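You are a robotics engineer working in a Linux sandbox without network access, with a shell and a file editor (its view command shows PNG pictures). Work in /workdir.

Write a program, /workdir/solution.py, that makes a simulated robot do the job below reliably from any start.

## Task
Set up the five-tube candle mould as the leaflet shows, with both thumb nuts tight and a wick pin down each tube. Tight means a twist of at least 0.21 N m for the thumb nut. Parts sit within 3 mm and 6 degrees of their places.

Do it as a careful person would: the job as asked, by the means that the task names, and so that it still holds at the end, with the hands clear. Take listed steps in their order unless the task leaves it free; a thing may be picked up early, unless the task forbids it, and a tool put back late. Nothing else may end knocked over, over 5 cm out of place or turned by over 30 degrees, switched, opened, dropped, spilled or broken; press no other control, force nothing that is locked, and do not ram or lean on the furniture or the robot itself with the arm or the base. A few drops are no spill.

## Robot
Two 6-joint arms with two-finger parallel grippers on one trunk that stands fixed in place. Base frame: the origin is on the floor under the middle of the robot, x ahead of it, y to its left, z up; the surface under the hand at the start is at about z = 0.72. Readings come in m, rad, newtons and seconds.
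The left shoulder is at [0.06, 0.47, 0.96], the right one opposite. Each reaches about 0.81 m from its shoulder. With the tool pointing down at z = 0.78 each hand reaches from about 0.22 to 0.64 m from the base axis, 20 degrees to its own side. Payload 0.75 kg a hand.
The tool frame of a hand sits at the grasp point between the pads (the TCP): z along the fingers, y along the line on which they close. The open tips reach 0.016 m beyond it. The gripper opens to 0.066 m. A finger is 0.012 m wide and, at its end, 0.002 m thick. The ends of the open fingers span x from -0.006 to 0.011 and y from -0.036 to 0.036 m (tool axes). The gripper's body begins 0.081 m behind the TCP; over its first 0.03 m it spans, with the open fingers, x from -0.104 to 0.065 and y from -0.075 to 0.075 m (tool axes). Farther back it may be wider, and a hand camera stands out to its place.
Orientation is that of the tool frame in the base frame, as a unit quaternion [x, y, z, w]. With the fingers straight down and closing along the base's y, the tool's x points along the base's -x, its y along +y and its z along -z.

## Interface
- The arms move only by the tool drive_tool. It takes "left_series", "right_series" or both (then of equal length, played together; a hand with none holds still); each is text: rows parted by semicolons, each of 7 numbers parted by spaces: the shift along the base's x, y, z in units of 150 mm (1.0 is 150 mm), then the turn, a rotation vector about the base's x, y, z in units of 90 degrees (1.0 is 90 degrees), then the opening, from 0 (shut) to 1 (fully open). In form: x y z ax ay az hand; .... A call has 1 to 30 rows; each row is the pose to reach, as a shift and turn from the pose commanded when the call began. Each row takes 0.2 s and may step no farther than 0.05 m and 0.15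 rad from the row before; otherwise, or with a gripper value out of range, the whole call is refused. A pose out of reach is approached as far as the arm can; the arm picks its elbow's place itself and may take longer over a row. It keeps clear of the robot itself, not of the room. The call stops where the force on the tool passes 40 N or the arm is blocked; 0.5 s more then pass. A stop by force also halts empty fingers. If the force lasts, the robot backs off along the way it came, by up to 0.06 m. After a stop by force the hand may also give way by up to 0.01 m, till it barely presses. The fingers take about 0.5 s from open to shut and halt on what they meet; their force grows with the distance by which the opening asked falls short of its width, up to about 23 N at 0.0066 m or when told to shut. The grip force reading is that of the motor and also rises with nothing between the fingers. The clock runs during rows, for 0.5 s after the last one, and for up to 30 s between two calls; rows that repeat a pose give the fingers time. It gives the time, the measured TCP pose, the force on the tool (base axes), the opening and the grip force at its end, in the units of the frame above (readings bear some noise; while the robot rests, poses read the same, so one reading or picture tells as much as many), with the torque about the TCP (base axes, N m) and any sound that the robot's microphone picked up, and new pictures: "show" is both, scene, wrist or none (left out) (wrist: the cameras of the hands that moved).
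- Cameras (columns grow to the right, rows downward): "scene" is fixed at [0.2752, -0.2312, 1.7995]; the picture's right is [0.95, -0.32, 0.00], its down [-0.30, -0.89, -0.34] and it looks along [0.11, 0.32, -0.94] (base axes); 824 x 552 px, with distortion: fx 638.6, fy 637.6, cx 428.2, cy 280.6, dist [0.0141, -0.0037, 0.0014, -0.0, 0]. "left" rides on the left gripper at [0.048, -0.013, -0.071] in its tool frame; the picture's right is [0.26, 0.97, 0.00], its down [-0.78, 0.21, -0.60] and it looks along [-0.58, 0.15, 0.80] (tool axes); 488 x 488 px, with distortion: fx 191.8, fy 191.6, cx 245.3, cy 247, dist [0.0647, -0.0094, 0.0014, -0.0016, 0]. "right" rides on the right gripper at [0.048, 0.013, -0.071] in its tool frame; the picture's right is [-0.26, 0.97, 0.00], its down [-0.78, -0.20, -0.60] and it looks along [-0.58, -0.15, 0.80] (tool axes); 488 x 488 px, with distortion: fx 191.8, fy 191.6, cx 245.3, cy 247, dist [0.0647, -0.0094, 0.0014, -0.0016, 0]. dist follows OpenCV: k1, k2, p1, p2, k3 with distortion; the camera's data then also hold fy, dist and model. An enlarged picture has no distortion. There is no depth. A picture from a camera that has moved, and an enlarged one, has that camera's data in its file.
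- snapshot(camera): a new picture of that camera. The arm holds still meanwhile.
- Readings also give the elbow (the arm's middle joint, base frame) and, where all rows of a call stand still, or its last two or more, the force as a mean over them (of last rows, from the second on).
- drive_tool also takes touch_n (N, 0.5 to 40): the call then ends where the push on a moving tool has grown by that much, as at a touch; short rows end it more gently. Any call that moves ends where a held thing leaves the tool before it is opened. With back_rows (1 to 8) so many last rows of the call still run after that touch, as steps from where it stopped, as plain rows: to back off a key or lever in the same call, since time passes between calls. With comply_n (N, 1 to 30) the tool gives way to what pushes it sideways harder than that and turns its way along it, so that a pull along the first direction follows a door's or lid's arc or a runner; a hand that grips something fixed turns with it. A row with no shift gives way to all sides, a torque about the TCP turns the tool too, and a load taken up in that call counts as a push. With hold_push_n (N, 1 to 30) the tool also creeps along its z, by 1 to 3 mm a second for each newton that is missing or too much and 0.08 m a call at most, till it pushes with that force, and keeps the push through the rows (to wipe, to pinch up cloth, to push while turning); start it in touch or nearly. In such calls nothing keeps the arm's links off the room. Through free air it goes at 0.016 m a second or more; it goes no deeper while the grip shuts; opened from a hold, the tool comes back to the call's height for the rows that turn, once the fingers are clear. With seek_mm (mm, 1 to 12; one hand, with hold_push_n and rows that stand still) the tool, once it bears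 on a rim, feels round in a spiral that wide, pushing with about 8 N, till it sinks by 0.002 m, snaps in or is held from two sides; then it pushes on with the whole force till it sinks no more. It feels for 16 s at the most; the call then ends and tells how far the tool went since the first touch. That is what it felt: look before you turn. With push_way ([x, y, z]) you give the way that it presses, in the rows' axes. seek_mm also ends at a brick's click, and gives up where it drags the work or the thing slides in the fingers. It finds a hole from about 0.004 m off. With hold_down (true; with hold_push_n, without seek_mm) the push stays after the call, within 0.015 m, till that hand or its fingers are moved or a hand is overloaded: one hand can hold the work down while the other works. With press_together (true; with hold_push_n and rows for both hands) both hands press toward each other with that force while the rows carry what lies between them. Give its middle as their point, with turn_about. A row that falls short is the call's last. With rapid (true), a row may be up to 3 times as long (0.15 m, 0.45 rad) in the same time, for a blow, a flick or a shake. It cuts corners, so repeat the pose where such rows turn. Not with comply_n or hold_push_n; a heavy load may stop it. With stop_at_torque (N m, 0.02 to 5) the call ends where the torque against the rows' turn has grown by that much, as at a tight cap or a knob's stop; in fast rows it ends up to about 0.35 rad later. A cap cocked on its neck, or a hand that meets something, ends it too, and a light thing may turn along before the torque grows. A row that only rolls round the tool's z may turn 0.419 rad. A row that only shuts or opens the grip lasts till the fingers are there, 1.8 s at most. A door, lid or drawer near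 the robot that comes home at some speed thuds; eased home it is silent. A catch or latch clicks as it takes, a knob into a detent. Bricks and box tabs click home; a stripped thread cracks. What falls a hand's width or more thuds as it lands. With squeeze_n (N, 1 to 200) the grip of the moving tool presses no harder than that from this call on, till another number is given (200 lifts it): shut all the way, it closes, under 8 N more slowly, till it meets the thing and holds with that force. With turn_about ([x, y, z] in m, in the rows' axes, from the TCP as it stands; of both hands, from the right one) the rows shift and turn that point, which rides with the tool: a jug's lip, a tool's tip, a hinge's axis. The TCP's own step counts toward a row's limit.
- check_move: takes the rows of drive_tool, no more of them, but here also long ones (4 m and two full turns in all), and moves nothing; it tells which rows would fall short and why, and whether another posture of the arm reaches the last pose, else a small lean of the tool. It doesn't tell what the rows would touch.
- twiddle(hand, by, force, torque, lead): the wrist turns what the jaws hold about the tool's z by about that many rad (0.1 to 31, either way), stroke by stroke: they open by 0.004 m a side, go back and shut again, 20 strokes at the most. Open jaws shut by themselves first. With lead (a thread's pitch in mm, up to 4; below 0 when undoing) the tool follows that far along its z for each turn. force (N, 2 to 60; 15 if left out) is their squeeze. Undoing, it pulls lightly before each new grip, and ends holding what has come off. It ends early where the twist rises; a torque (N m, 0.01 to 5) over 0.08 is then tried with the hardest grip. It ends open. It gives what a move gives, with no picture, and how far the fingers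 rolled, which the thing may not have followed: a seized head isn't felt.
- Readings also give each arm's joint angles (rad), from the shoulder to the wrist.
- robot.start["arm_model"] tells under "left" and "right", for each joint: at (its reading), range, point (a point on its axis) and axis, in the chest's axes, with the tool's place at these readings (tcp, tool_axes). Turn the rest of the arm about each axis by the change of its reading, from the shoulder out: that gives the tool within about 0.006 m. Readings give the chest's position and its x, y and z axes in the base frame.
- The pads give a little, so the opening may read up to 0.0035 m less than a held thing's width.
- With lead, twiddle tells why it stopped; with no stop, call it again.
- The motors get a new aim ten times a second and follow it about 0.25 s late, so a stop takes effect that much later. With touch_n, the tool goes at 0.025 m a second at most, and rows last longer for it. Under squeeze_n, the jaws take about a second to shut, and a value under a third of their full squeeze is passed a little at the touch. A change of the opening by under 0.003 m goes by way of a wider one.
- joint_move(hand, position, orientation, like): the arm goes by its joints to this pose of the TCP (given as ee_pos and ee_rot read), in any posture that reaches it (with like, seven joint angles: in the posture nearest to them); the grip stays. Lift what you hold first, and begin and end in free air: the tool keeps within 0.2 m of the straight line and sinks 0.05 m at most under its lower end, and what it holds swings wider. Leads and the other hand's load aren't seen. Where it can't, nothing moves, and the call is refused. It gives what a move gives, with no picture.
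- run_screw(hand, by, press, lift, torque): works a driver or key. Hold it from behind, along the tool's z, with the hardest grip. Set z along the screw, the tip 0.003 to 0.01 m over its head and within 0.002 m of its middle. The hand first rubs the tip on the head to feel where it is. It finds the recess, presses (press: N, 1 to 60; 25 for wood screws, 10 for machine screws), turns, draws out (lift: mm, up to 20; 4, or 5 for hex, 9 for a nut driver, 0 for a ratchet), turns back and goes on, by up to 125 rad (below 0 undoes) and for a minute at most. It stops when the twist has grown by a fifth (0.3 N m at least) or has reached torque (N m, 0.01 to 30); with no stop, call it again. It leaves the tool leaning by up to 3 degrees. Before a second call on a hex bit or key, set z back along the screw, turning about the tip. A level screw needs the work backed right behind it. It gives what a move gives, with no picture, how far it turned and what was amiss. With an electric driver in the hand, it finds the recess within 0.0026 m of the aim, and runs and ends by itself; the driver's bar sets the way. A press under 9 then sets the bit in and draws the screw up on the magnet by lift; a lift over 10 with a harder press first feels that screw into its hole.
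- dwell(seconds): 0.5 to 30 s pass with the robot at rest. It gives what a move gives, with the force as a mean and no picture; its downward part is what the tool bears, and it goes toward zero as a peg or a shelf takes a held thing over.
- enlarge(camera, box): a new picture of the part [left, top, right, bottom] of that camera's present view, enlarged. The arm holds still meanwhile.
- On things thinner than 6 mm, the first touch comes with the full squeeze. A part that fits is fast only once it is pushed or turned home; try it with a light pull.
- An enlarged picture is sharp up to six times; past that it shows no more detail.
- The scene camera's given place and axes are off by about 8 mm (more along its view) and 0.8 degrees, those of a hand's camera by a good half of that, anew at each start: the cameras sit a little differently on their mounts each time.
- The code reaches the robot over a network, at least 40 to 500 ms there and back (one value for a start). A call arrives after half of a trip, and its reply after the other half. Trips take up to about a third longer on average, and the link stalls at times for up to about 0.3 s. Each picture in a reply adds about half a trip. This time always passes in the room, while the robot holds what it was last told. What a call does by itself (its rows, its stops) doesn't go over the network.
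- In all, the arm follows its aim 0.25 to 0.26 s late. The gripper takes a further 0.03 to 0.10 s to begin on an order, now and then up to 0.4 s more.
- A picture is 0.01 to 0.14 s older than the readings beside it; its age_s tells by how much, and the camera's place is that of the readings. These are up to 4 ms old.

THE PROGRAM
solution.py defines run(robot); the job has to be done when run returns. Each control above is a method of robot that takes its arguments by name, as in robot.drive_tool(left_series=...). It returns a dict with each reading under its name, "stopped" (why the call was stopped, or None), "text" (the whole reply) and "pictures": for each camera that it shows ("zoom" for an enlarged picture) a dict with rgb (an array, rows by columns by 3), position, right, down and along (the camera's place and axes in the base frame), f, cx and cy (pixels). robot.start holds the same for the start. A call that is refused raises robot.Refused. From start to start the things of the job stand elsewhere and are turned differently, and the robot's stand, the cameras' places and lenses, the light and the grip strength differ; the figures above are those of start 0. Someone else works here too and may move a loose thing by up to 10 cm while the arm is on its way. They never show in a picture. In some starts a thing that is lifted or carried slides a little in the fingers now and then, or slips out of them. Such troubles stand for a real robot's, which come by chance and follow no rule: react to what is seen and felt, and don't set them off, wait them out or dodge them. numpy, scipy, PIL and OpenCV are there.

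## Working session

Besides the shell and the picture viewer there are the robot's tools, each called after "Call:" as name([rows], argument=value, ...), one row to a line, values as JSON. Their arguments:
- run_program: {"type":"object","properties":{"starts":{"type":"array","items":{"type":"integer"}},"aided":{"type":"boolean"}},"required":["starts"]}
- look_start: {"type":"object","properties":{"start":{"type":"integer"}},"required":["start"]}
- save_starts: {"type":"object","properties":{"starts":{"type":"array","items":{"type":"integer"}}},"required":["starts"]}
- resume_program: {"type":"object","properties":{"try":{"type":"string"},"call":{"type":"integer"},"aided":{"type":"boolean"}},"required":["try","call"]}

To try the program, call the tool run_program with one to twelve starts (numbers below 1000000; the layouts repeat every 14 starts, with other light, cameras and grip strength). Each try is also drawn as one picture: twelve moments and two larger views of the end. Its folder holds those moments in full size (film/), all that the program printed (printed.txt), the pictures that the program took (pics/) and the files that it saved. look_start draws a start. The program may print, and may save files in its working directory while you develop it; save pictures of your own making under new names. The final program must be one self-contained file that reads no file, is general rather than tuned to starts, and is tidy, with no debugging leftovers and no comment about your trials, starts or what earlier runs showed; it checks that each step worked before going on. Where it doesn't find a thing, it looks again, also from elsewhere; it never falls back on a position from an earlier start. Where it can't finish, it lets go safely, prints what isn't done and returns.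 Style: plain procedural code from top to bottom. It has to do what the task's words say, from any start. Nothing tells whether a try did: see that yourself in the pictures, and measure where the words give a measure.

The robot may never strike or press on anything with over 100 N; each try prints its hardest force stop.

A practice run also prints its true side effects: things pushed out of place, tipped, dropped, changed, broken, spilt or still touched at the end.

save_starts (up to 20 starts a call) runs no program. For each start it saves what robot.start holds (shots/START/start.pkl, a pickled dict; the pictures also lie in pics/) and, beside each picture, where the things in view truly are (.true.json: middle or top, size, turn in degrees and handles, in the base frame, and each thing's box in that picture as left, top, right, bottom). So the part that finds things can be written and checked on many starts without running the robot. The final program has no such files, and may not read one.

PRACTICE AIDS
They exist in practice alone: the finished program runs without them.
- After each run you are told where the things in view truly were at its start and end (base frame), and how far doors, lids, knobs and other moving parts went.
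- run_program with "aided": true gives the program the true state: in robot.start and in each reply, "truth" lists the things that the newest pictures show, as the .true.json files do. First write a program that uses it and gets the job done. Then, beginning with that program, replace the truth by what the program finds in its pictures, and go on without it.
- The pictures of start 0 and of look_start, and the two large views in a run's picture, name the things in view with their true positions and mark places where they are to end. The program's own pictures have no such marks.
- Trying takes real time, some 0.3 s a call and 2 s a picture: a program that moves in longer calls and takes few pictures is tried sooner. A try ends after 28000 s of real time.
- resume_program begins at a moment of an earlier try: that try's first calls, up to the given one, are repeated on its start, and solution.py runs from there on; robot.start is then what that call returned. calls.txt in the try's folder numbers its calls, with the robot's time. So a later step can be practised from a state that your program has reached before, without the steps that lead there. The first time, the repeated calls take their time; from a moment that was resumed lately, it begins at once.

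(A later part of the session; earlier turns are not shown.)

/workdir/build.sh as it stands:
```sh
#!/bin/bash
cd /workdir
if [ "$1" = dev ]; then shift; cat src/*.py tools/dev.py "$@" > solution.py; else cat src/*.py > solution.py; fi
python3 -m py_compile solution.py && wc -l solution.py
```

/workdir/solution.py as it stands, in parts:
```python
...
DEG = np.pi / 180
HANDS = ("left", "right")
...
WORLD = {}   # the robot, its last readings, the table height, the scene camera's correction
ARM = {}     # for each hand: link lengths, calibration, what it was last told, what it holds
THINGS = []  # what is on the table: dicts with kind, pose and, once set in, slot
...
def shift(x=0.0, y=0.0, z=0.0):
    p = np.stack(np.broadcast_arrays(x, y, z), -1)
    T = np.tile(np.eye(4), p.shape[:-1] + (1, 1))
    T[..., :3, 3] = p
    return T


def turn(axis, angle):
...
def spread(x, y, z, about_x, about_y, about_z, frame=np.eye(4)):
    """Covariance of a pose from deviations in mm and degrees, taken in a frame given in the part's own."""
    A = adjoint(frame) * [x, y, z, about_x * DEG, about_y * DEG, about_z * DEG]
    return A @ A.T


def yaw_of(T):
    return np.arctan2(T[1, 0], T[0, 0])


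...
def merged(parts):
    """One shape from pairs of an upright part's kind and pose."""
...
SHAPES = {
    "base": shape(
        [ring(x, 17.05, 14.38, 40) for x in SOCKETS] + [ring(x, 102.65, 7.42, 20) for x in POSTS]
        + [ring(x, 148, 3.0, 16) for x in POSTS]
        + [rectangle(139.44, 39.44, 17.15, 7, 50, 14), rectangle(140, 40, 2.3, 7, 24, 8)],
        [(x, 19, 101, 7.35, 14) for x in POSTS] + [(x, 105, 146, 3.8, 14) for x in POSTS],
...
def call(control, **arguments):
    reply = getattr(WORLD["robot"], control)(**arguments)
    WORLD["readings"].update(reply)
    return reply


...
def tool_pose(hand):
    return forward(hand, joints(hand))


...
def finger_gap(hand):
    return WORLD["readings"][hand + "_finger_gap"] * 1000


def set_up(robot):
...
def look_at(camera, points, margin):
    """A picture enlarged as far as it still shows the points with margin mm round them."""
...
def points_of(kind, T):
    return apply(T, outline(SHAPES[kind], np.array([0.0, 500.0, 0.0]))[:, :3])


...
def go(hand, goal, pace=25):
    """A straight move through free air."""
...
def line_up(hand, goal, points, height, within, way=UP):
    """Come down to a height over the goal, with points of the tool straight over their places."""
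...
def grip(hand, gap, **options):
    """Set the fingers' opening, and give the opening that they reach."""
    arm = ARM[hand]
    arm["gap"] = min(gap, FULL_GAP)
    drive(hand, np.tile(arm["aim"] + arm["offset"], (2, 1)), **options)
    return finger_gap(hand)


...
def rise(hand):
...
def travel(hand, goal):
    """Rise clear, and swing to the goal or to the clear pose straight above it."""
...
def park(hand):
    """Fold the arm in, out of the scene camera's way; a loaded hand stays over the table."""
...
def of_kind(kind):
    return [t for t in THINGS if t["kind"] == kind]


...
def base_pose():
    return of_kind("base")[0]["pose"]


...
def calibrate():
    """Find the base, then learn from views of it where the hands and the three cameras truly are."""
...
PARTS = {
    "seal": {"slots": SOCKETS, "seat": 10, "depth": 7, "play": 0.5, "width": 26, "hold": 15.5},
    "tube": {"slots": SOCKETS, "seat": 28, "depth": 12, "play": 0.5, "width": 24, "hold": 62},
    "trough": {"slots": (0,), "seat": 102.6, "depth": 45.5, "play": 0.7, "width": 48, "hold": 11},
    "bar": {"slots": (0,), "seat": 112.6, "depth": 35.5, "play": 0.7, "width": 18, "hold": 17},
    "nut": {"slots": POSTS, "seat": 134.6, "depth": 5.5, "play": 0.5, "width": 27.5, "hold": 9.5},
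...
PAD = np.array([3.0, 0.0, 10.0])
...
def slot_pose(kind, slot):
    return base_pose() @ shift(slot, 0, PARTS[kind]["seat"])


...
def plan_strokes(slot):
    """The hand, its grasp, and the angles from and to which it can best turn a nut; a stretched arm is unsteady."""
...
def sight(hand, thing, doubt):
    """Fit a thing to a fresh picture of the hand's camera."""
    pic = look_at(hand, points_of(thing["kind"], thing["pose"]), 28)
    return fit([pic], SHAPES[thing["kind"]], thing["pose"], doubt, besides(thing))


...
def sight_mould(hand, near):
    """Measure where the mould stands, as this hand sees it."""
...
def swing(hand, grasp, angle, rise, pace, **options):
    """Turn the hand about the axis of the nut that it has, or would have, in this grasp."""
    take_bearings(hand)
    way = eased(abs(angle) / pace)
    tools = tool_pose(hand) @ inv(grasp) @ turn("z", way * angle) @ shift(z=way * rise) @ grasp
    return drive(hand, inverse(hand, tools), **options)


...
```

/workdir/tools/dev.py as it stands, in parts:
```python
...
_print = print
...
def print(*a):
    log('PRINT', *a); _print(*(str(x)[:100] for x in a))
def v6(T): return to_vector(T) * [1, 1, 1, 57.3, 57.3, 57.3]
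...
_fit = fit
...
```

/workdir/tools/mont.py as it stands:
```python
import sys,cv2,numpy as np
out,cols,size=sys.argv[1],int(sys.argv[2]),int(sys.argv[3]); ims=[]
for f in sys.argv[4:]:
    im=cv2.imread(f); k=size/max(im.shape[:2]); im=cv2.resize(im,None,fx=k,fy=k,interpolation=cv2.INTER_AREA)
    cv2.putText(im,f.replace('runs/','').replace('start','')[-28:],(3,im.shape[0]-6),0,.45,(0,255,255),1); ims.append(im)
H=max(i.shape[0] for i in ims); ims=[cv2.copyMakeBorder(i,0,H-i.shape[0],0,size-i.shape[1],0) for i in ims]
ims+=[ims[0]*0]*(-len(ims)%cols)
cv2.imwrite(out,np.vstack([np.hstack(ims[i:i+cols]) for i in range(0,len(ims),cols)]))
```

View /tmp/a.png

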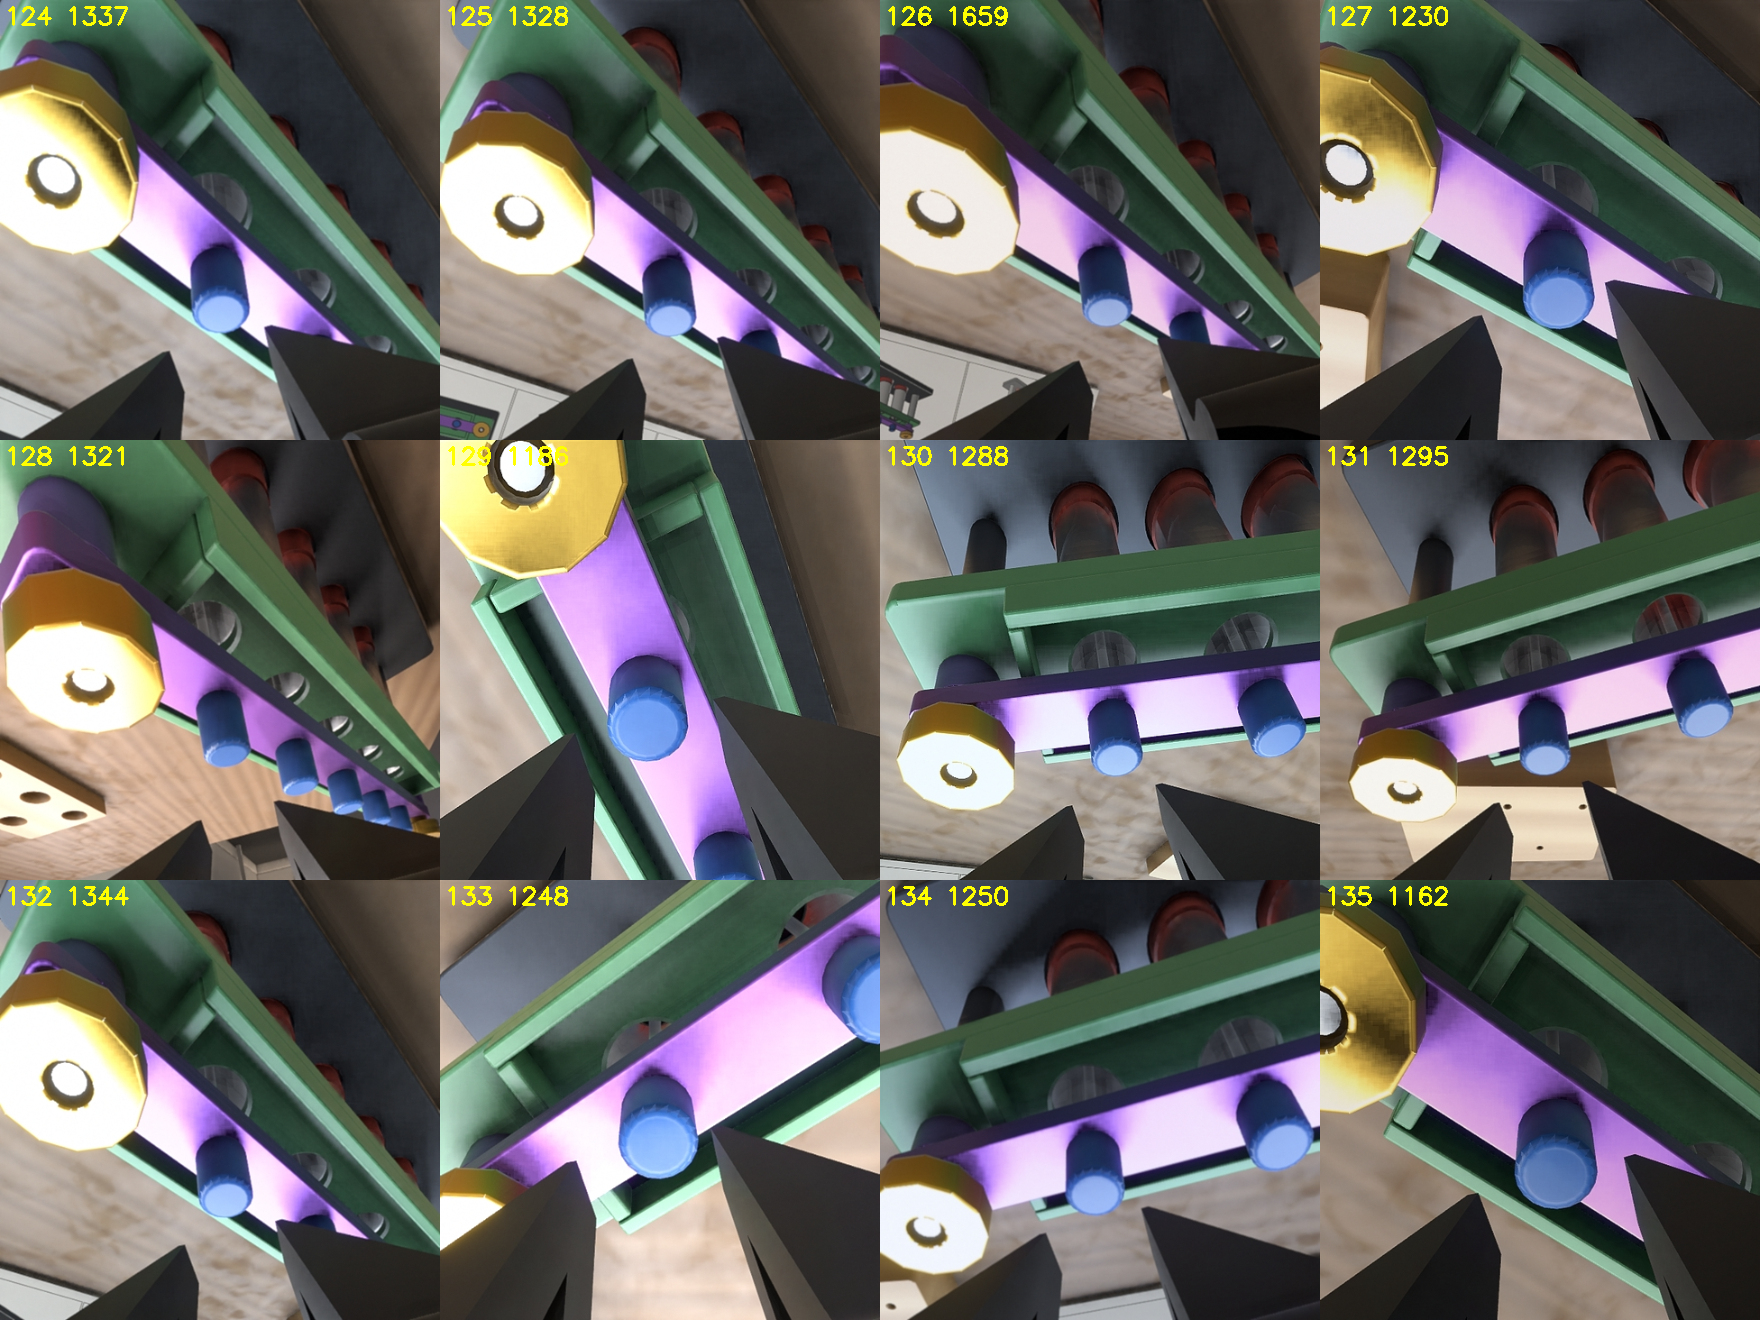

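View /tmp/b.png

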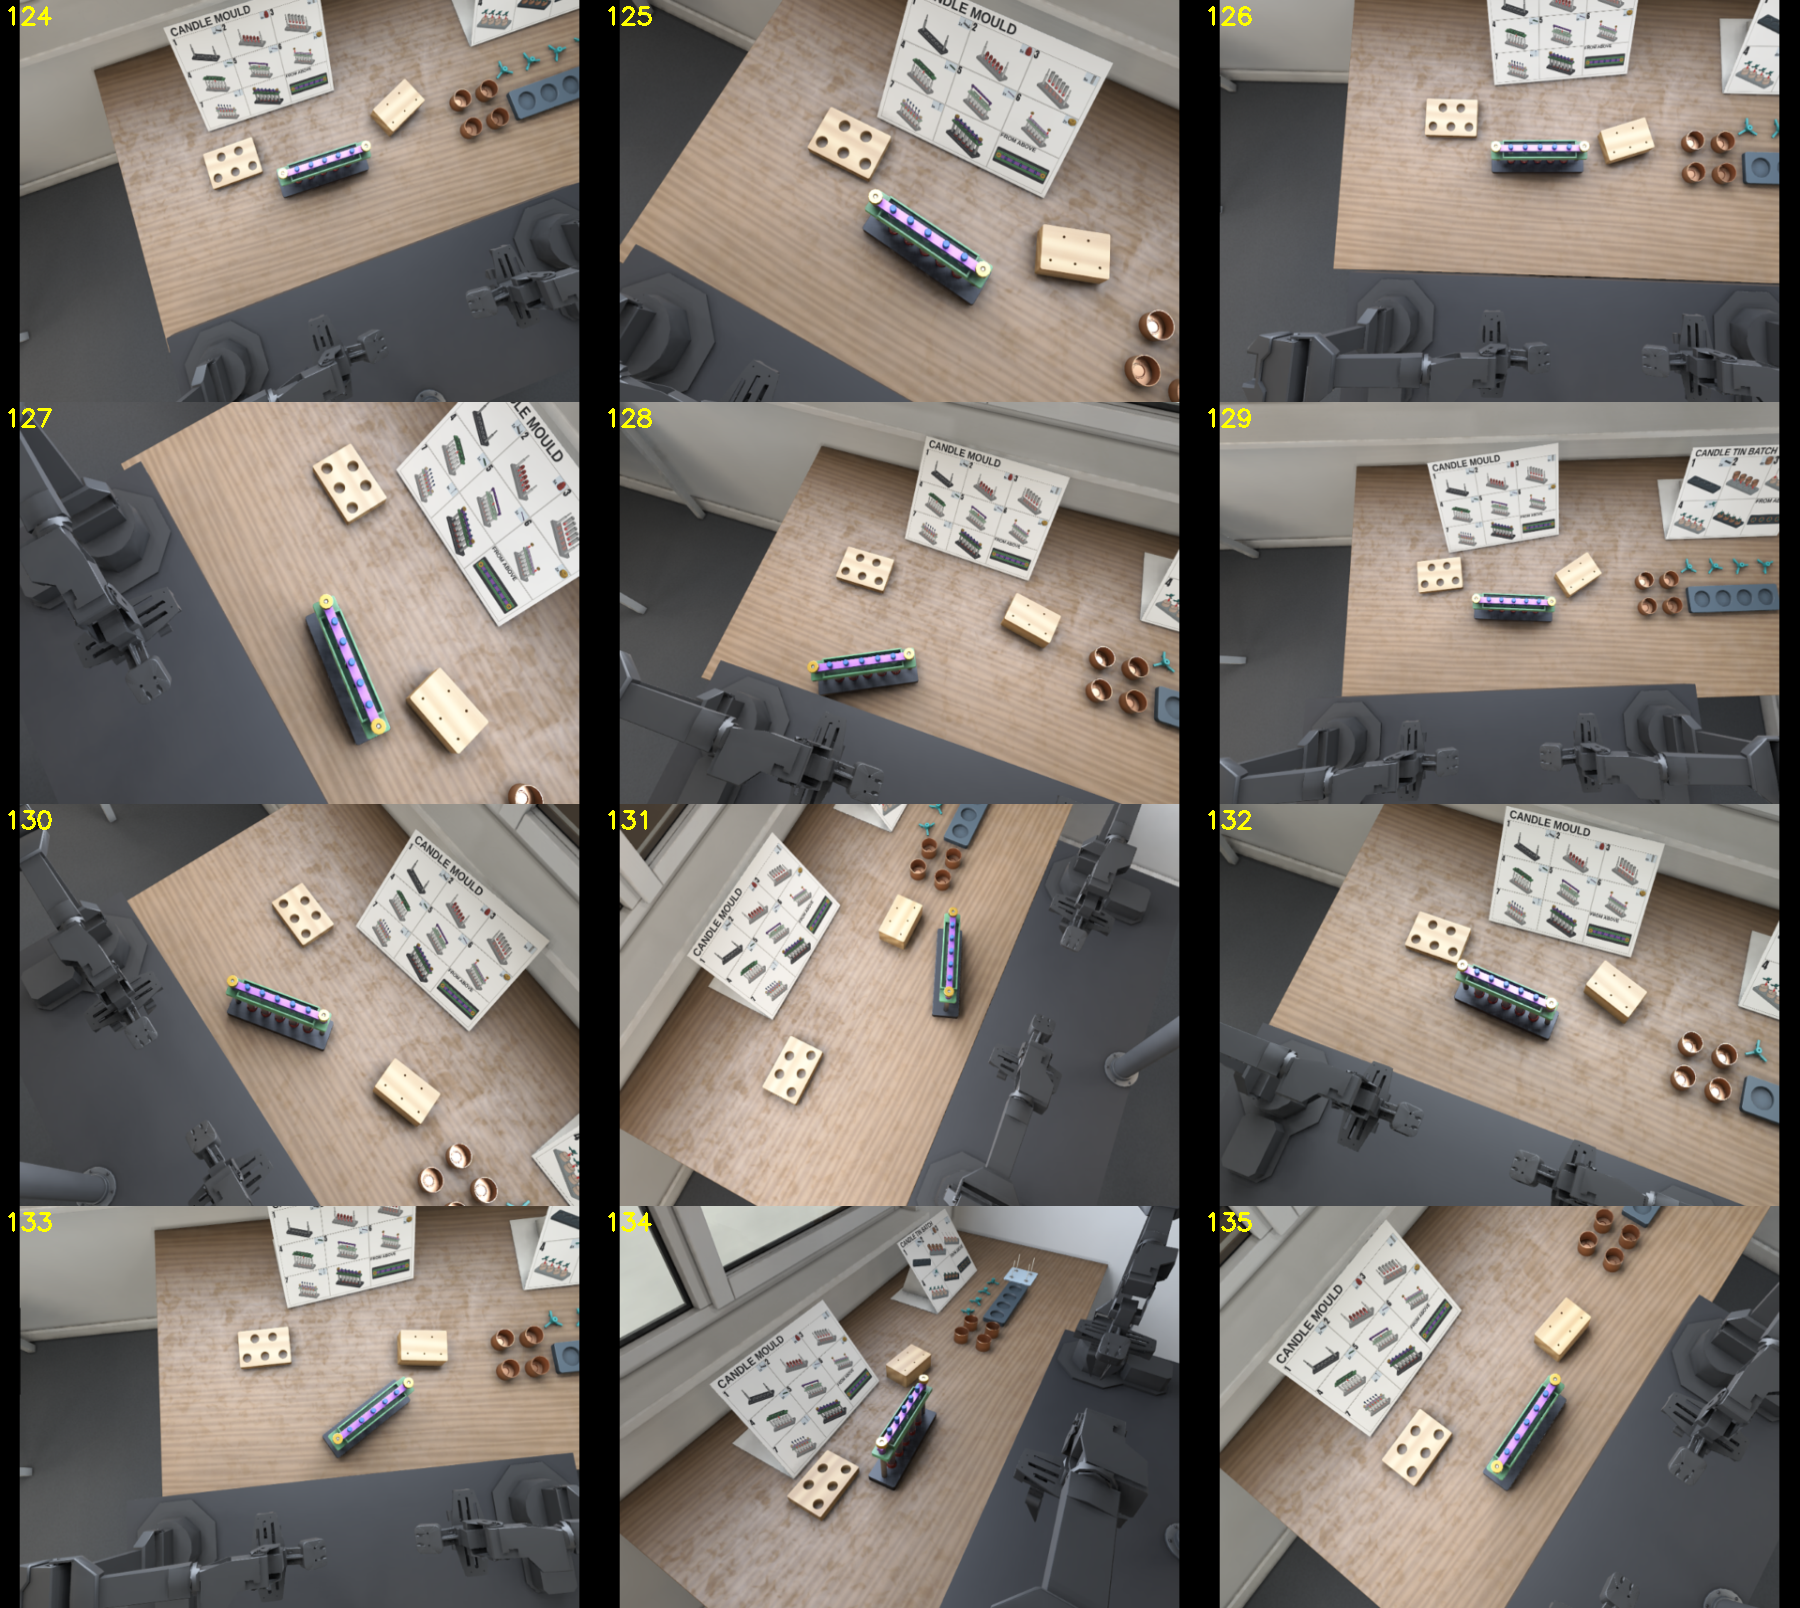

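```bash
cd /workdir; cat > /tmp/t3.py <<'E'
import glob,numpy as np
for d in sorted(glob.glob('runs/036_start*')):
    C=[(int(w[0]),float(w[1]),w[3]) for w in map(str.split,open(d+'/calls.txt'))]
    s=''.join(c[2][0] for c in C); dt=np.diff([0]+[c[1] for c in C])
    import re
    cyc=[(m.start(1),m.end(1)) for m in re.finditer(r'(?<=dee)(d{7,45})(?=eed|eee|ees)',s)]
    groups=[]
    for a,b in cyc:
        if groups and groups[-1][-1][1]+2==a: groups[-1].append((a,b))
        else: groups.append([(a,b)])
    for g in groups:
        if len(g)>2:
            print(d[-3:],'calls %d-%d n%d'%(g[0][0],g[-1][1]+2,len(g)),' | '.join(' '.join('%.1f'%x for x in dt[b-4:b-1]) for a,b in g[-7:]))
E
python3 /tmp/t3.py; ls runs/036_start133/pics | grep png | sort -n | awk -F_ '$1>470 && $1<560' | tr '\n' ' '
```

```text
124 calls 632-803 n13 1.5 7.0 3.0 | 1.6 7.1 3.2 | 8.4 1.6 4.4 | 7.0 1.6 4.4 | 7.1 1.6 3.6 | 4.2 1.5 2.5 | 4.3 1.4 2.5
124 calls 822-995 n13 1.9 7.2 3.0 | 2.3 7.1 2.9 | 7.5 2.3 4.4 | 7.0 2.4 4.5 | 7.7 1.6 3.4 | 3.7 1.6 2.1 | 7.3 1.8 2.8
125 calls 544-702 n12 1.2 6.6 2.5 | 1.1 6.6 2.6 | 1.1 6.6 2.6 | 1.4 6.6 2.5 | 3.9 1.2 1.7 | 3.8 1.2 2.0 | 5.7 1.1 2.4
125 calls 722-959 n20 5.5 1.0 4.8 | 5.7 1.0 4.8 | 5.9 1.2 4.8 | 5.7 1.1 4.8 | 11.5 1.2 3.8 | 2.1 1.1 1.4 | 2.6 1.1 1.4
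126 calls 689-860 n13 1.4 6.7 2.9 | 1.4 6.7 2.8 | 6.7 1.4 4.2 | 6.7 1.1 4.2 | 9.1 1.4 3.7 | 1.7 1.3 1.0 | 1.6 1.4 1.0
126 calls 879-1213 n28 4.6 1.3 3.8 | 4.2 1.5 3.7 | 4.2 1.4 3.9 | 6.9 1.4 3.7 | 6.5 1.8 2.6 | 1.6 2.2 1.0 | 5.9 1.5 2.5
127 calls 638-805 n12 1.2 6.5 2.6 | 1.1 6.6 2.6 | 1.6 6.5 2.6 | 2.0 6.5 2.6 | 4.8 1.1 2.0 | 5.5 1.2 1.9 | 4.4 1.1 1.9
127 calls 823-975 n11 1.2 6.5 2.6 | 1.2 6.5 2.6 | 1.1 6.8 2.6 | 1.1 6.6 2.6 | 1.2 6.5 2.6 | 3.4 1.1 1.6 | 5.2 1.2 1.9
128 calls 481-633 n12 1.7 6.7 2.7 | 1.8 6.7 2.7 | 1.7 6.8 2.7 | 1.9 6.8 2.7 | 5.5 1.3 2.3 | 3.9 1.3 1.9 | 3.8 1.3 1.8
128 calls 653-816 n12 1.3 6.8 2.7 | 1.3 6.7 2.8 | 1.1 6.8 2.7 | 1.9 6.7 2.9 | 4.1 1.4 2.4 | 5.8 1.3 2.3 | 4.9 1.3 2.3
129 calls 586-723 n11 1.6 6.9 2.9 | 1.5 6.9 3.0 | 1.9 6.9 2.9 | 1.9 6.9 2.9 | 1.5 7.1 3.0 | 3.4 1.5 1.9 | 3.5 1.5 1.9
129 calls 742-923 n12 1.5 7.0 2.9 | 2.0 7.0 2.9 | 1.5 7.0 3.0 | 1.5 7.0 2.9 | 4.3 1.4 2.3 | 4.6 1.5 2.8 | 1.9 1.6 1.1
130 calls 542-811 n22 8.0 1.9 5.0 | 6.8 1.8 4.3 | 7.6 2.5 4.1 | 2.8 1.4 1.6 | 4.1 2.0 2.0 | 3.7 2.7 1.8 | 1.3 1.8 1.0
130 calls 833-1015 n15 6.8 1.4 4.3 | 6.9 1.4 4.2 | 9.6 1.4 4.3 | 10.5 1.4 4.2 | 8.9 1.3 3.5 | 2.7 1.4 1.8 | 3.0 1.4 1.8
131 calls 671-814 n11 1.3 6.7 2.7 | 1.3 6.7 2.7 | 1.3 6.7 2.7 | 1.2 6.7 2.7 | 1.2 6.8 1.6 | 3.0 1.3 1.7 | 5.4 1.3 2.1
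131 calls 893-1037 n11 1.7 6.9 2.6 | 1.5 6.9 2.7 | 1.5 6.7 2.7 | 1.7 6.7 2.6 | 1.5 6.7 2.7 | 2.0 1.2 1.5 | 2.0 1.1 1.5
132 calls 640-837 n15 8.2 1.2 4.0 | 6.8 1.0 4.0 | 7.7 1.2 2.9 | 5.6 1.2 2.2 | 6.2 1.2 2.4 | 5.8 1.2 2.7 | 5.2 1.2 2.4
132 calls 856-1025 n12 1.2 6.6 2.6 | 6.7 2.6 1.0 | 1.2 6.7 2.8 | 1.7 6.6 2.8 | 3.4 1.2 2.2 | 4.5 1.2 2.2 | 1.2 1.2 0.8
133 calls 608-773 n13 1.4 6.7 2.7 | 1.4 6.7 2.7 | 8.4 1.3 4.2 | 6.7 1.4 4.1 | 7.4 1.3 3.1 | 3.5 1.3 1.8 | 3.6 1.4 1.9
133 calls 790-991 n14 1.1 6.8 2.7 | 1.4 6.7 2.8 | 7.6 1.3 4.2 | 7.9 1.4 4.1 | 6.4 1.7 3.0 | 2.4 1.3 1.8 | 3.1 1.3 1.6
134 calls 619-783 n11 1.3 6.9 2.8 | 1.4 6.8 2.7 | 1.3 6.7 2.8 | 1.4 6.8 2.7 | 1.3 6.7 2.8 | 1.5 1.3 1.2 | 1.6 1.3 0.9
134 calls 802-972 n12 1.3 6.8 2.7 | 1.3 6.8 2.7 | 1.3 6.7 2.8 | 1.4 6.8 2.7 | 5.9 1.4 2.4 | 1.8 1.3 0.9 | 1.6 1.3 1.1
135 calls 549-705 n12 1.1 6.6 2.6 | 1.2 6.5 2.6 | 1.1 6.6 2.5 | 1.1 6.7 2.6 | 3.9 1.2 2.2 | 4.3 1.2 1.9 | 1.4 1.2 0.8
135 calls 725-882 n11 1.6 6.6 2.5 | 1.1 6.7 2.6 | 1.2 6.6 2.5 | 1.6 6.7 2.5 | 1.6 6.5 2.6 | 2.4 1.0 1.4 | 2.1 1.1 1.6
486_zoom.png 491_zoom.png 493_zoom.png 502_zoom.png 506_zoom.png 508_zoom.png 509_zoom.png 521_zoom.png 524_scene.png 525_zoom.png 526_zoom.png 527_zoom.png 528_zoom.png 529_zoom.png 530_zoom.png 531_zoom.png 532_zoom.png 536_zoom.png 538_zoom.png 545_zoom.png 549_zoom.png 552_zoom.png 554_zoom.png 
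```

```bash
cd /workdir; cd runs/036_start133/pics; python3 /workdir/tools/mont.py /tmp/m.png 4 450 ../../036_start133/pics/521_zoom.png ../../036_start133/pics/549_zoom.png ../../036_start133/pics/552_zoom.png ../../036_start133/pics/524_scene.png; cd /workdir; cat > exp/e14.py <<'E'
def told(h):
    r = call('snapshot', camera=h)
    return [(u['name'], u['centre'], u.get('yaw'), u.get('tilt')) for u in r.get('truth') or () if u['name'] not in ('wick pin', 'tip seal', 'mould base', 'mould tube')]
def main(robot):
    S = {c: robot.snapshot(camera=c) for c in ('scene', 'left', 'right')}
    start = min((pickle.load(open('/workdir/shots/%d/start.pkl' % n, 'rb')) for n in (125, 126, 130, 132)),
                key=lambda s: norm(np.subtract(s['pictures']['scene']['position'], S['scene']['pictures']['scene']['position'])))
    for k in ('arm_model', 'chest position'): robot.start.setdefault(k, start[k])
    robot.start['pictures'] = {c: S[c]['pictures'][c] for c in S}
    set_up(robot)
    b = next(u for u in S['scene']['truth'] if u['name'] == 'mould base')
    B = shift(b['centre'][0] * 1000, b['centre'][1] * 1000, 720) @ turn('z', b['yaw'] * DEG)
    parts = [(k, s, shift(s, 0, PARTS[k]['seat'])) for k in PARTS for s in PARTS[k]['slots']]
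    bare, SHAPES['base'] = SHAPES['base'], merged([('base', np.eye(4))] + [(k, T) for k, s, T in parts])
    def fb():
        return _fit([look_at('scene', points_of('base', B), 40)], SHAPES['base'], B, spread(12, 12, 12, 1, 1, 1), (), 60)['pose'], B
    globals()['find_base'] = fb
    calibrate(); SHAPES['base'] = bare
    THINGS.extend(dict(kind=k, slot=s, seat=T, pose=base_pose() @ T, rest=0) for k, s, T in parts)
    for nut in of_kind('nut'):
        slot = nut['slot']; hand, grasp, a, end = plan_strokes(slot)
        park(HANDS[hand == 'left']); rise(hand); ARM[hand]['gap'] = 41.5
        travel(hand, slot_pose('nut', slot) @ turn('z', a) @ grasp)
        for i in range(3):
            go(hand, shift(z=14) @ slot_pose('nut', slot) @ turn('z', a) @ grasp, 8); sight_mould(hand, slot_pose('nut', slot))
            f = sight(hand, nut, spread(0.5, 0.5, 2, 0.7, 0.7, 10))
            _print(slot, hand, 'seen', v6(inv(slot_pose('nut', slot)) @ f['pose']).round(1), 'base yaw %.1f' % (yaw_of(base_pose()) / DEG), told(hand))
            if i == 2: break
            line_up(hand, slot_pose('nut', slot) @ turn('z', a) @ grasp, [PAD], 0, 0.7); grip(hand, 0, squeeze_n=200)
            go(hand, shift(z=-1.5) @ tool_pose(hand)); T0 = tool_pose(hand)
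            stopped = swing(hand, grasp, -0.785, 0, 0.04, stop_at_torque=0.21)
            turned = yaw_of(tool_pose(hand) @ inv(T0))
            _print('   hand turned %.0f deg, gap %.1f, force %.0f, Mz %.2f,' % (turned / DEG, finger_gap(hand), WORLD['readings'][hand + '_finger_force'], WORLD['readings'][hand + '_moment'][2]), (stopped or 'no stop')[:70])
            grip(hand, 41.5); swing(hand, grasp, -turned, 14, 0.13)
E
./build.sh dev exp/e14.py; tail -1 runs/036_start130/calls.txt runs/036_start126/calls.txt 2>/dev/null || for s in 125 126 130 132; do tail -n1 runs/036_start$s/calls.txt; done
```

```text
2365 solution.py
1271 1930.9 s drive_tool
1597 2646.2 s drive_tool
1226 2201.0 s drive_tool
1285 2050.4 s drive_tool
```

View /tmp/m.png

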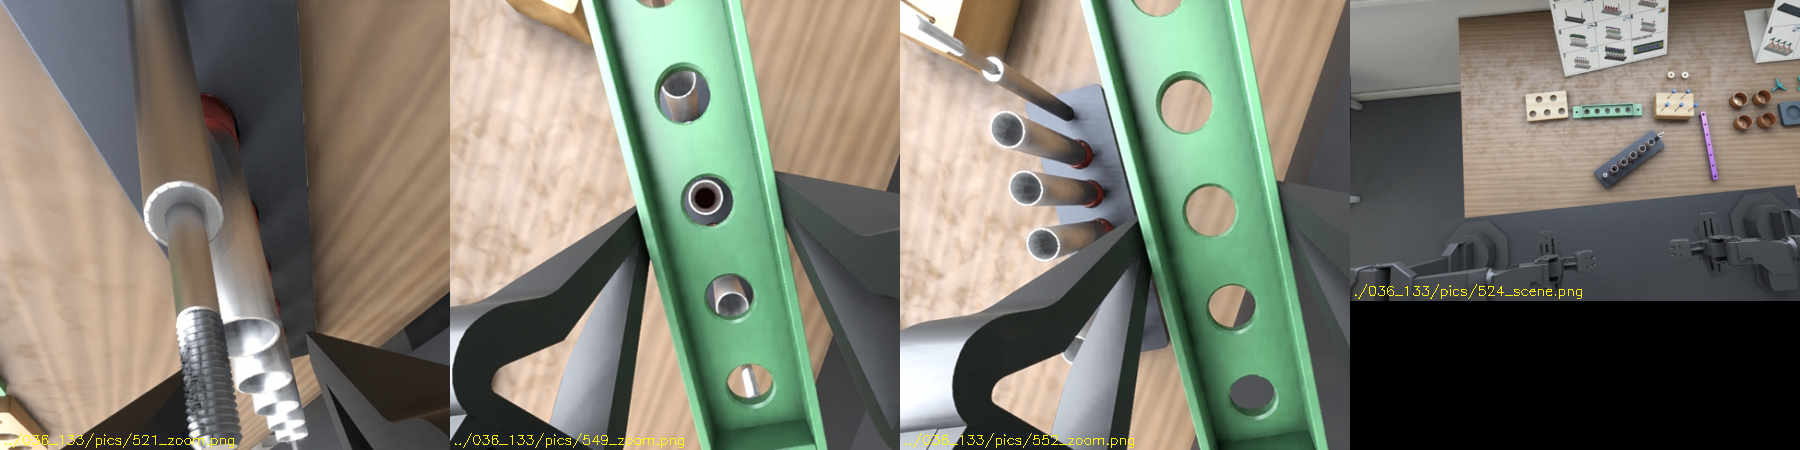

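Call:
save_starts(starts=[125,126,130,132])

```text
shots/125: start.pkl, pics/000_scene.true.json, pics/000_right.true.json, pics/000_left.true.json
shots/126: start.pkl, pics/000_scene.true.json, pics/000_right.true.json, pics/000_left.true.json
shots/130: start.pkl, pics/000_scene.true.json, pics/000_right.true.json, pics/000_left.true.json
shots/132: start.pkl, pics/000_scene.true.json, pics/000_right.true.json, pics/000_left.true.json
```

Call:
resume_program(try="036_start130", call=1226, aided=true)

```text
start 130: the program ran to its end; ended at 2432 s after 106 calls; force stops 0; side effects: none; picture: runs/038_start130/film.png
truly, at the start (base frame, m): mould base middle [0.343, 0.101, 0.794], turned 120.0 degrees; tip seal middle [0.679, 0.368, 0.735], turned 83.0 degrees; mould tube middle [0.375, 0.284, 0.76], turned -39.0 degrees; wick pin middle [0.468, -0.195, 0.785], turned -75.0 degrees; tip seal middle [0.43, 0.451, 0.735], turned 73.0 degrees; mould tube middle [0.482, 0.241, 0.76], turned -53.0 degrees; wick pin middle [0.481, -0.243, 0.785], turned -75.0 degrees; tip seal middle [0.362, 0.356, 0.735], turned -170.0 degrees; mould tube middle [0.534, 0.426, 0.76], turned -101.0 degrees; wick pin middle [0.495, -0.291, 0.785], turned -75.0 degrees; tip seal middle [0.285, 0.384, 0.735], turned 118.0 degrees; mould tube middle [0.447, 0.321, 0.76], turned 92.0 degrees; wick pin middle [0.523, -0.206, 0.785], turned -75.0 degrees; tip seal middle [0.415, 0.392, 0.735], turned 56.0 degrees; mould tube middle [0.473, 0.389, 0.76], turned -159.0 degrees; wick pin middle [0.536, -0.254, 0.785], turned -75.0 degrees
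truly, at the end (base frame, m): mould base middle [0.353, 0.107, 0.794], turned 124.0 degrees; tip seal middle [0.375, 0.074, 0.745], turned 26.0 degrees; mould tube middle [0.375, 0.074, 0.788], turned -57.0 degrees; wick pin middle [0.352, 0.107, 0.81], turned -38.0 degrees; tip seal middle [0.308, 0.174, 0.745], turned -43.0 degrees; mould tube middle [0.397, 0.041, 0.788], turned -68.0 degrees; wick pin middle [0.375, 0.074, 0.81], turned -28.0 degrees; tip seal middle [0.397, 0.041, 0.745], turned -47.0 degrees; mould tube middle [0.309, 0.174, 0.788], turned -140.0 degrees; wick pin middle [0.397, 0.041, 0.81], turned -53.0 degrees; tip seal middle [0.353, 0.107, 0.745], turned 93.0 degrees; mould tube middle [0.353, 0.107, 0.788], turned 58.0 degrees; wick pin middle [0.308, 0.173, 0.81], turned -123.0 degrees; tip seal middle [0.331, 0.141, 0.745], turned 32.0 degrees; mould tube middle [0.331, 0.141, 0.788], turned 165.0 degrees; wick pin middle [0.33, 0.14, 0.81], turned -30.0 degrees
-120 left seen [ 0.1  0.3  1.2  0.  -0.3 12.7] base yaw 124.3 []
   hand turned -27 deg, gap 25.3, force 30, Mz -0.17, stopped in row 14 (left hand): the torque grew by the amount asked; th
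-120 left seen [ 0.1  0.4  1.5 -0.2 -0.2 12.7] base yaw 124.2 []
   hand turned -27 deg, gap 24.9, force 30, Mz -0.26, stopped in row 14 (left hand): the torque grew by the amount asked; th
-120 left seen [ 0.1  0.5  1.7 -0.2 -0.1 11.2] base yaw 124.1 []
120 left seen [ 0.2  0.  -0.1 -0.   0.  -5.5] base yaw 123.8 []
   hand turned -17 deg, gap 25.0, force 30, Mz -0.16, stopped in row 10 (left hand): the torque grew by the amount asked; th
120 left seen [ 0.2 -0.1 -0.3  0.1 -0.  -5.2] base yaw 123.8 []
   hand turned -20 deg, gap 25.3, force 30, Mz -0.06, stopped in row 11 (left hand): the torque grew by the amount asked; th
120 left seen [ 0.2 -0.2 -0.2 -0.  -0.   4.5] base yaw 123.8 []
real 243 cpu 46 sim 2429
```

```bash
cd /workdir; grep -v " \. dr" runs/038_start130/log.txt | grep "fit f" | tail -12 | cut -c1-110; grep " \. dr" runs/038_start130/log.txt | tail -22 | cut -c1-190; ls runs/038_start130/f*.jpg | tail -11 | awk 'NR%2==1' | xargs python3 tools/mont.py /tmp/m.png 3 640
```

```text
  45 2345.5     fit f022 score 0.44 n 679 d [-0.2  0.5 -0.4 -0.1 -0.1  0.2]
  46 2345.5   fit f023 score 0.68 n 104 d [ 0.1  0.3  1.2  0.  -0.3 12.7]
  56 2363.4     fit f024 score 0.44 n 697 d [ 0.1 -0.7  0.4 -0.1 -0.1 -0.1]
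  57 2363.4   fit f025 score 0.69 n 104 d [ 0.1  0.4  1.5 -0.2 -0.2 12.7]
  70 2384.8     fit f026 score 0.44 n 707 d [ 0.4 -0.3  0.2 -0.1 -0.2 -0.1]
  71 2384.8   fit f027 score 0.67 n 105 d [ 0.1  0.5  1.7 -0.2 -0.1 11.2]
  76 2395.2     fit f028 score 0.46 n 412 d [ 0.1 -0.9  1.5 -0.  -0.2 -0.3]
  77 2395.2   fit f029 score 0.55 n 104 d [ 0.2  0.  -0.1 -0.   0.  -5.5]
  88 2411.3     fit f030 score 0.48 n 399 d [-0.2  0.2 -0.1 -0.1 -0.  -0. ]
  89 2411.3   fit f031 score 0.53 n 104 d [ 0.2 -0.1 -0.3  0.1 -0.  -5.2]
 100 2429.0     fit f032 score 0.47 n 403 d [ 0.1 -0.3  0.1 -0.1 -0.   0. ]
 101 2429.0   fit f033 score 0.53 n 104 d [ 0.2 -0.2 -0.2 -0.  -0.   4.5]
  69 2384.8   . dr l [415.2   9.7 886.7] e [-0.6  0.1 -1.2] [0.2 0.2 0.5] F [ 0. -2. -5.] Mz -0.13 g 40.8 f 0 
  73 2389.3   . dr l [416.9  10.4 912.5] e [ 1.7  0.6 -0.2] [ 0.  -0.4  0.5] F [ 0.  0. -5.] Mz 0.13 g 40.8 f 0 
  74 2393.2   . dr l [285.2 208.4 913.5] e [ 1.1 -0.2  2.8] [-0.3 -0.4 -0.8] F [ 5. -6. -0.] Mz -0.15 g 40.8 f 0 
  75 2395.2   . dr l [283.9 207.7 888.3] e [-0.2 -0.9  0.7] [0.2 0.  0.4] F [2. 0. 3.] Mz -0.12 g 40.8 f 0 
  79 2398.3     . dr l [284.8 207.7 885.4] e [-0.6 -1.3 -0.1] [-0.1  0.   0.2] F [ 1. -3.  3.] Mz 0.09 g 40.8 f 0 
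  80 2400.2     . dr l [285.9 210.  876.9] e [ 0.6  1.2 -0.1] [ 0.  -0.1 -0.1] F [ 0. -0.  4.] Mz 0.07 g 40.8 f 0 
  81 2401.2     . dr l [284.9 209.5 876.3] e [-0.5  0.3 -0.6] [ 0.   0.1 -0. ] F [ 1. -2.  3.] Mz 0.06 g 40.8 f 0 
  82 2402.6   . dr l [284.5 209.5 876.2] e [-1.   0.3 -0.7] [-0.   0.2 -0.1] F [-1. -1.  4.] Mz 0.05 g 26.6 f 30 
  83 2403.6   . dr l [284.6 209.6 876.2] e [0.1 0.  1.5] [-0.  0.  0.] F [ 1. -1.  9.] Mz -0.05 g 26.6 f 30 
  84 2407.1   . dr l [284.4 209.1 875.8] e [-0.2 -0.5 -0.4] [-0.   0.1 28. ] F [-2.  2. -2.] Mz -0.16 g 25.0 f 30 stopped in row 10 (left hand): the torque grew by the amount asked; the comm
  85 2408.4   . dr l [284.  208.7 875.6] e [-0.4 -0.4 -0.2] [-0.1  0.1  0. ] F [ 0.  1. -1.] Mz -0.09 g 40.9 f 0 
  86 2410.2   . dr l [285.  208.7 891.7] e [ 1. -0.  2.] [-0.3 -0.5  0.3] F [-1.  0. -4.] Mz -0.06 g 40.9 f 0 
  87 2411.3   . dr l [285.3 208.9 889.9] e [-0.1 -0.2  0.4] [-0.  0.  0.] F [-5.  4.  0.] Mz 0.15 g 40.9 f 0 
  91 2414.4     . dr l [286.8 207.8 886.2] e [ 1.5 -0.9  0.7] [ 0.1 -0.1 -0. ] F [2. 0. 2.] Mz -0.11 g 40.9 f 0 
  92 2416.2     . dr l [285.7 208.1 877.9] e [ 0.1 -0.4  0.6] [ 0.2 -0.1 -0.1] F [2. 1. 3.] Mz -0.13 g 40.9 f 0 
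  93 2417.2     . dr l [285.  208.5 876.4] e [-0.4  0.   0.3] [-0.2 -0.2 -0. ] F [2. 0. 2.] Mz -0.11 g 40.9 f 0 
  94 2418.7   . dr l [284.4 208.9 875.4] e [-1.   0.4 -0.7] [ 0.   0.  -0.1] F [-2.  3.  2.] Mz -0.1 g 26.5 f 30 
  95 2419.7   . dr l [284.4 208.9 875.4] e [ 0.  -0.   1.5] [ 0. -0. -0.] F [-1.  2.  5.] Mz -0.12 g 26.5 f 30 
  96 2424.7   . dr l [283.  206.9 875.2] e [-1.3 -2.  -0.3] [-0.2 -0.2 24.6] F [-1.  1. -1.] Mz -0.06 g 25.3 f 30 stopped in row 11 (left hand): the torque grew by the amount asked; the comm
  97 2426.1   . dr l [282.7 206.5 875.1] e [-0.3 -0.4 -0. ] [-0.1  0.1  0.2] F [-0. -0.  0.] Mz -0.14 g 40.9 f 0 
  98 2427.9   . dr l [284.6 205.6 892.4] e [ 1.8 -0.9  3.2] [-0.2 -0.5  0.1] F [ 2. -3. -3.] Mz -0.1 g 40.9 f 0 
  99 2429.0   . dr l [285.1 207.5 889.6] e [-0.2 -1.2  0.2] [-0.1 -0.2  0.4] F [-0. -1.  2.] Mz 0.07 g 40.9 f 0 
```

View /tmp/m.png

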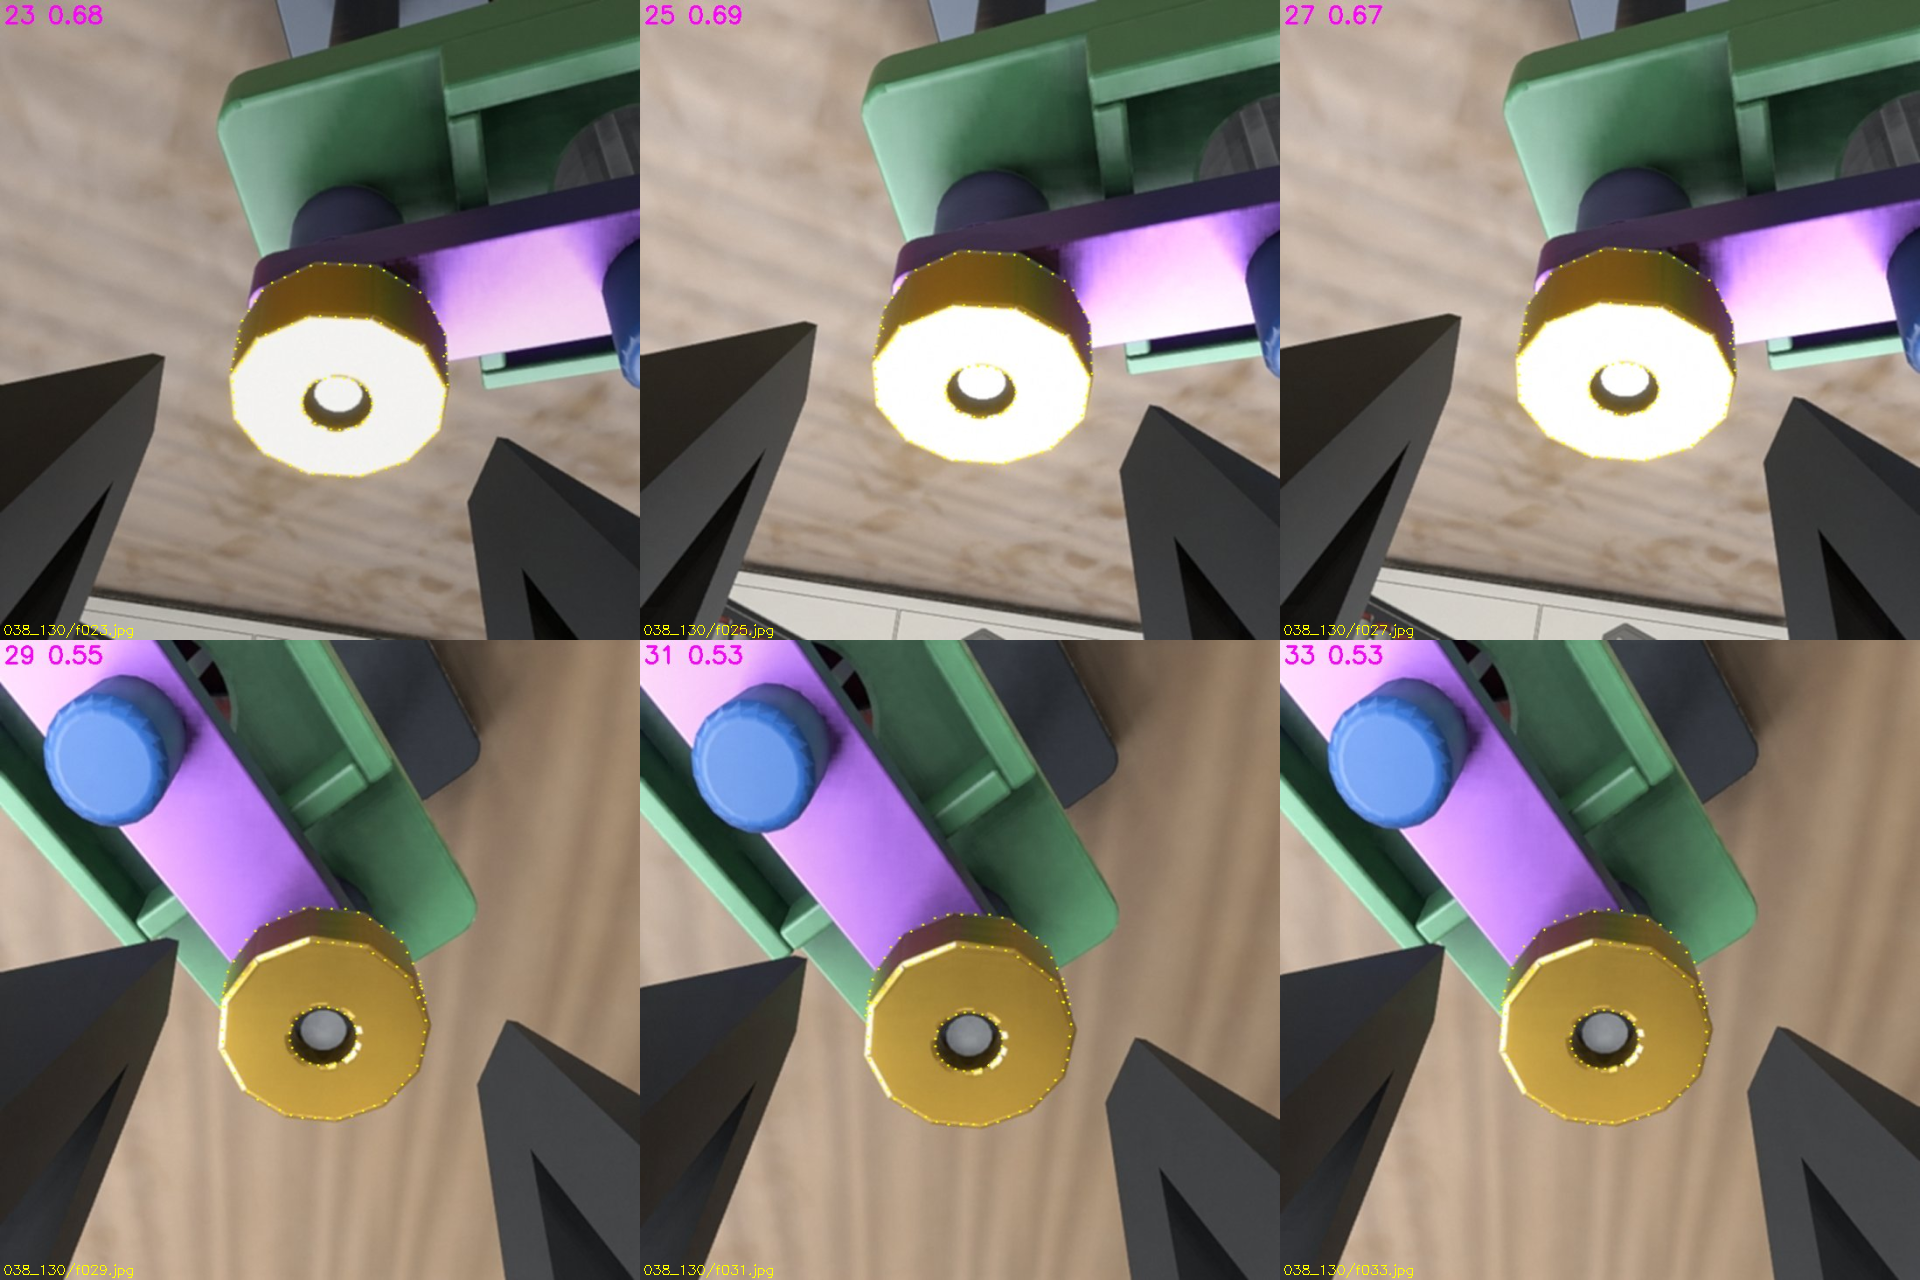

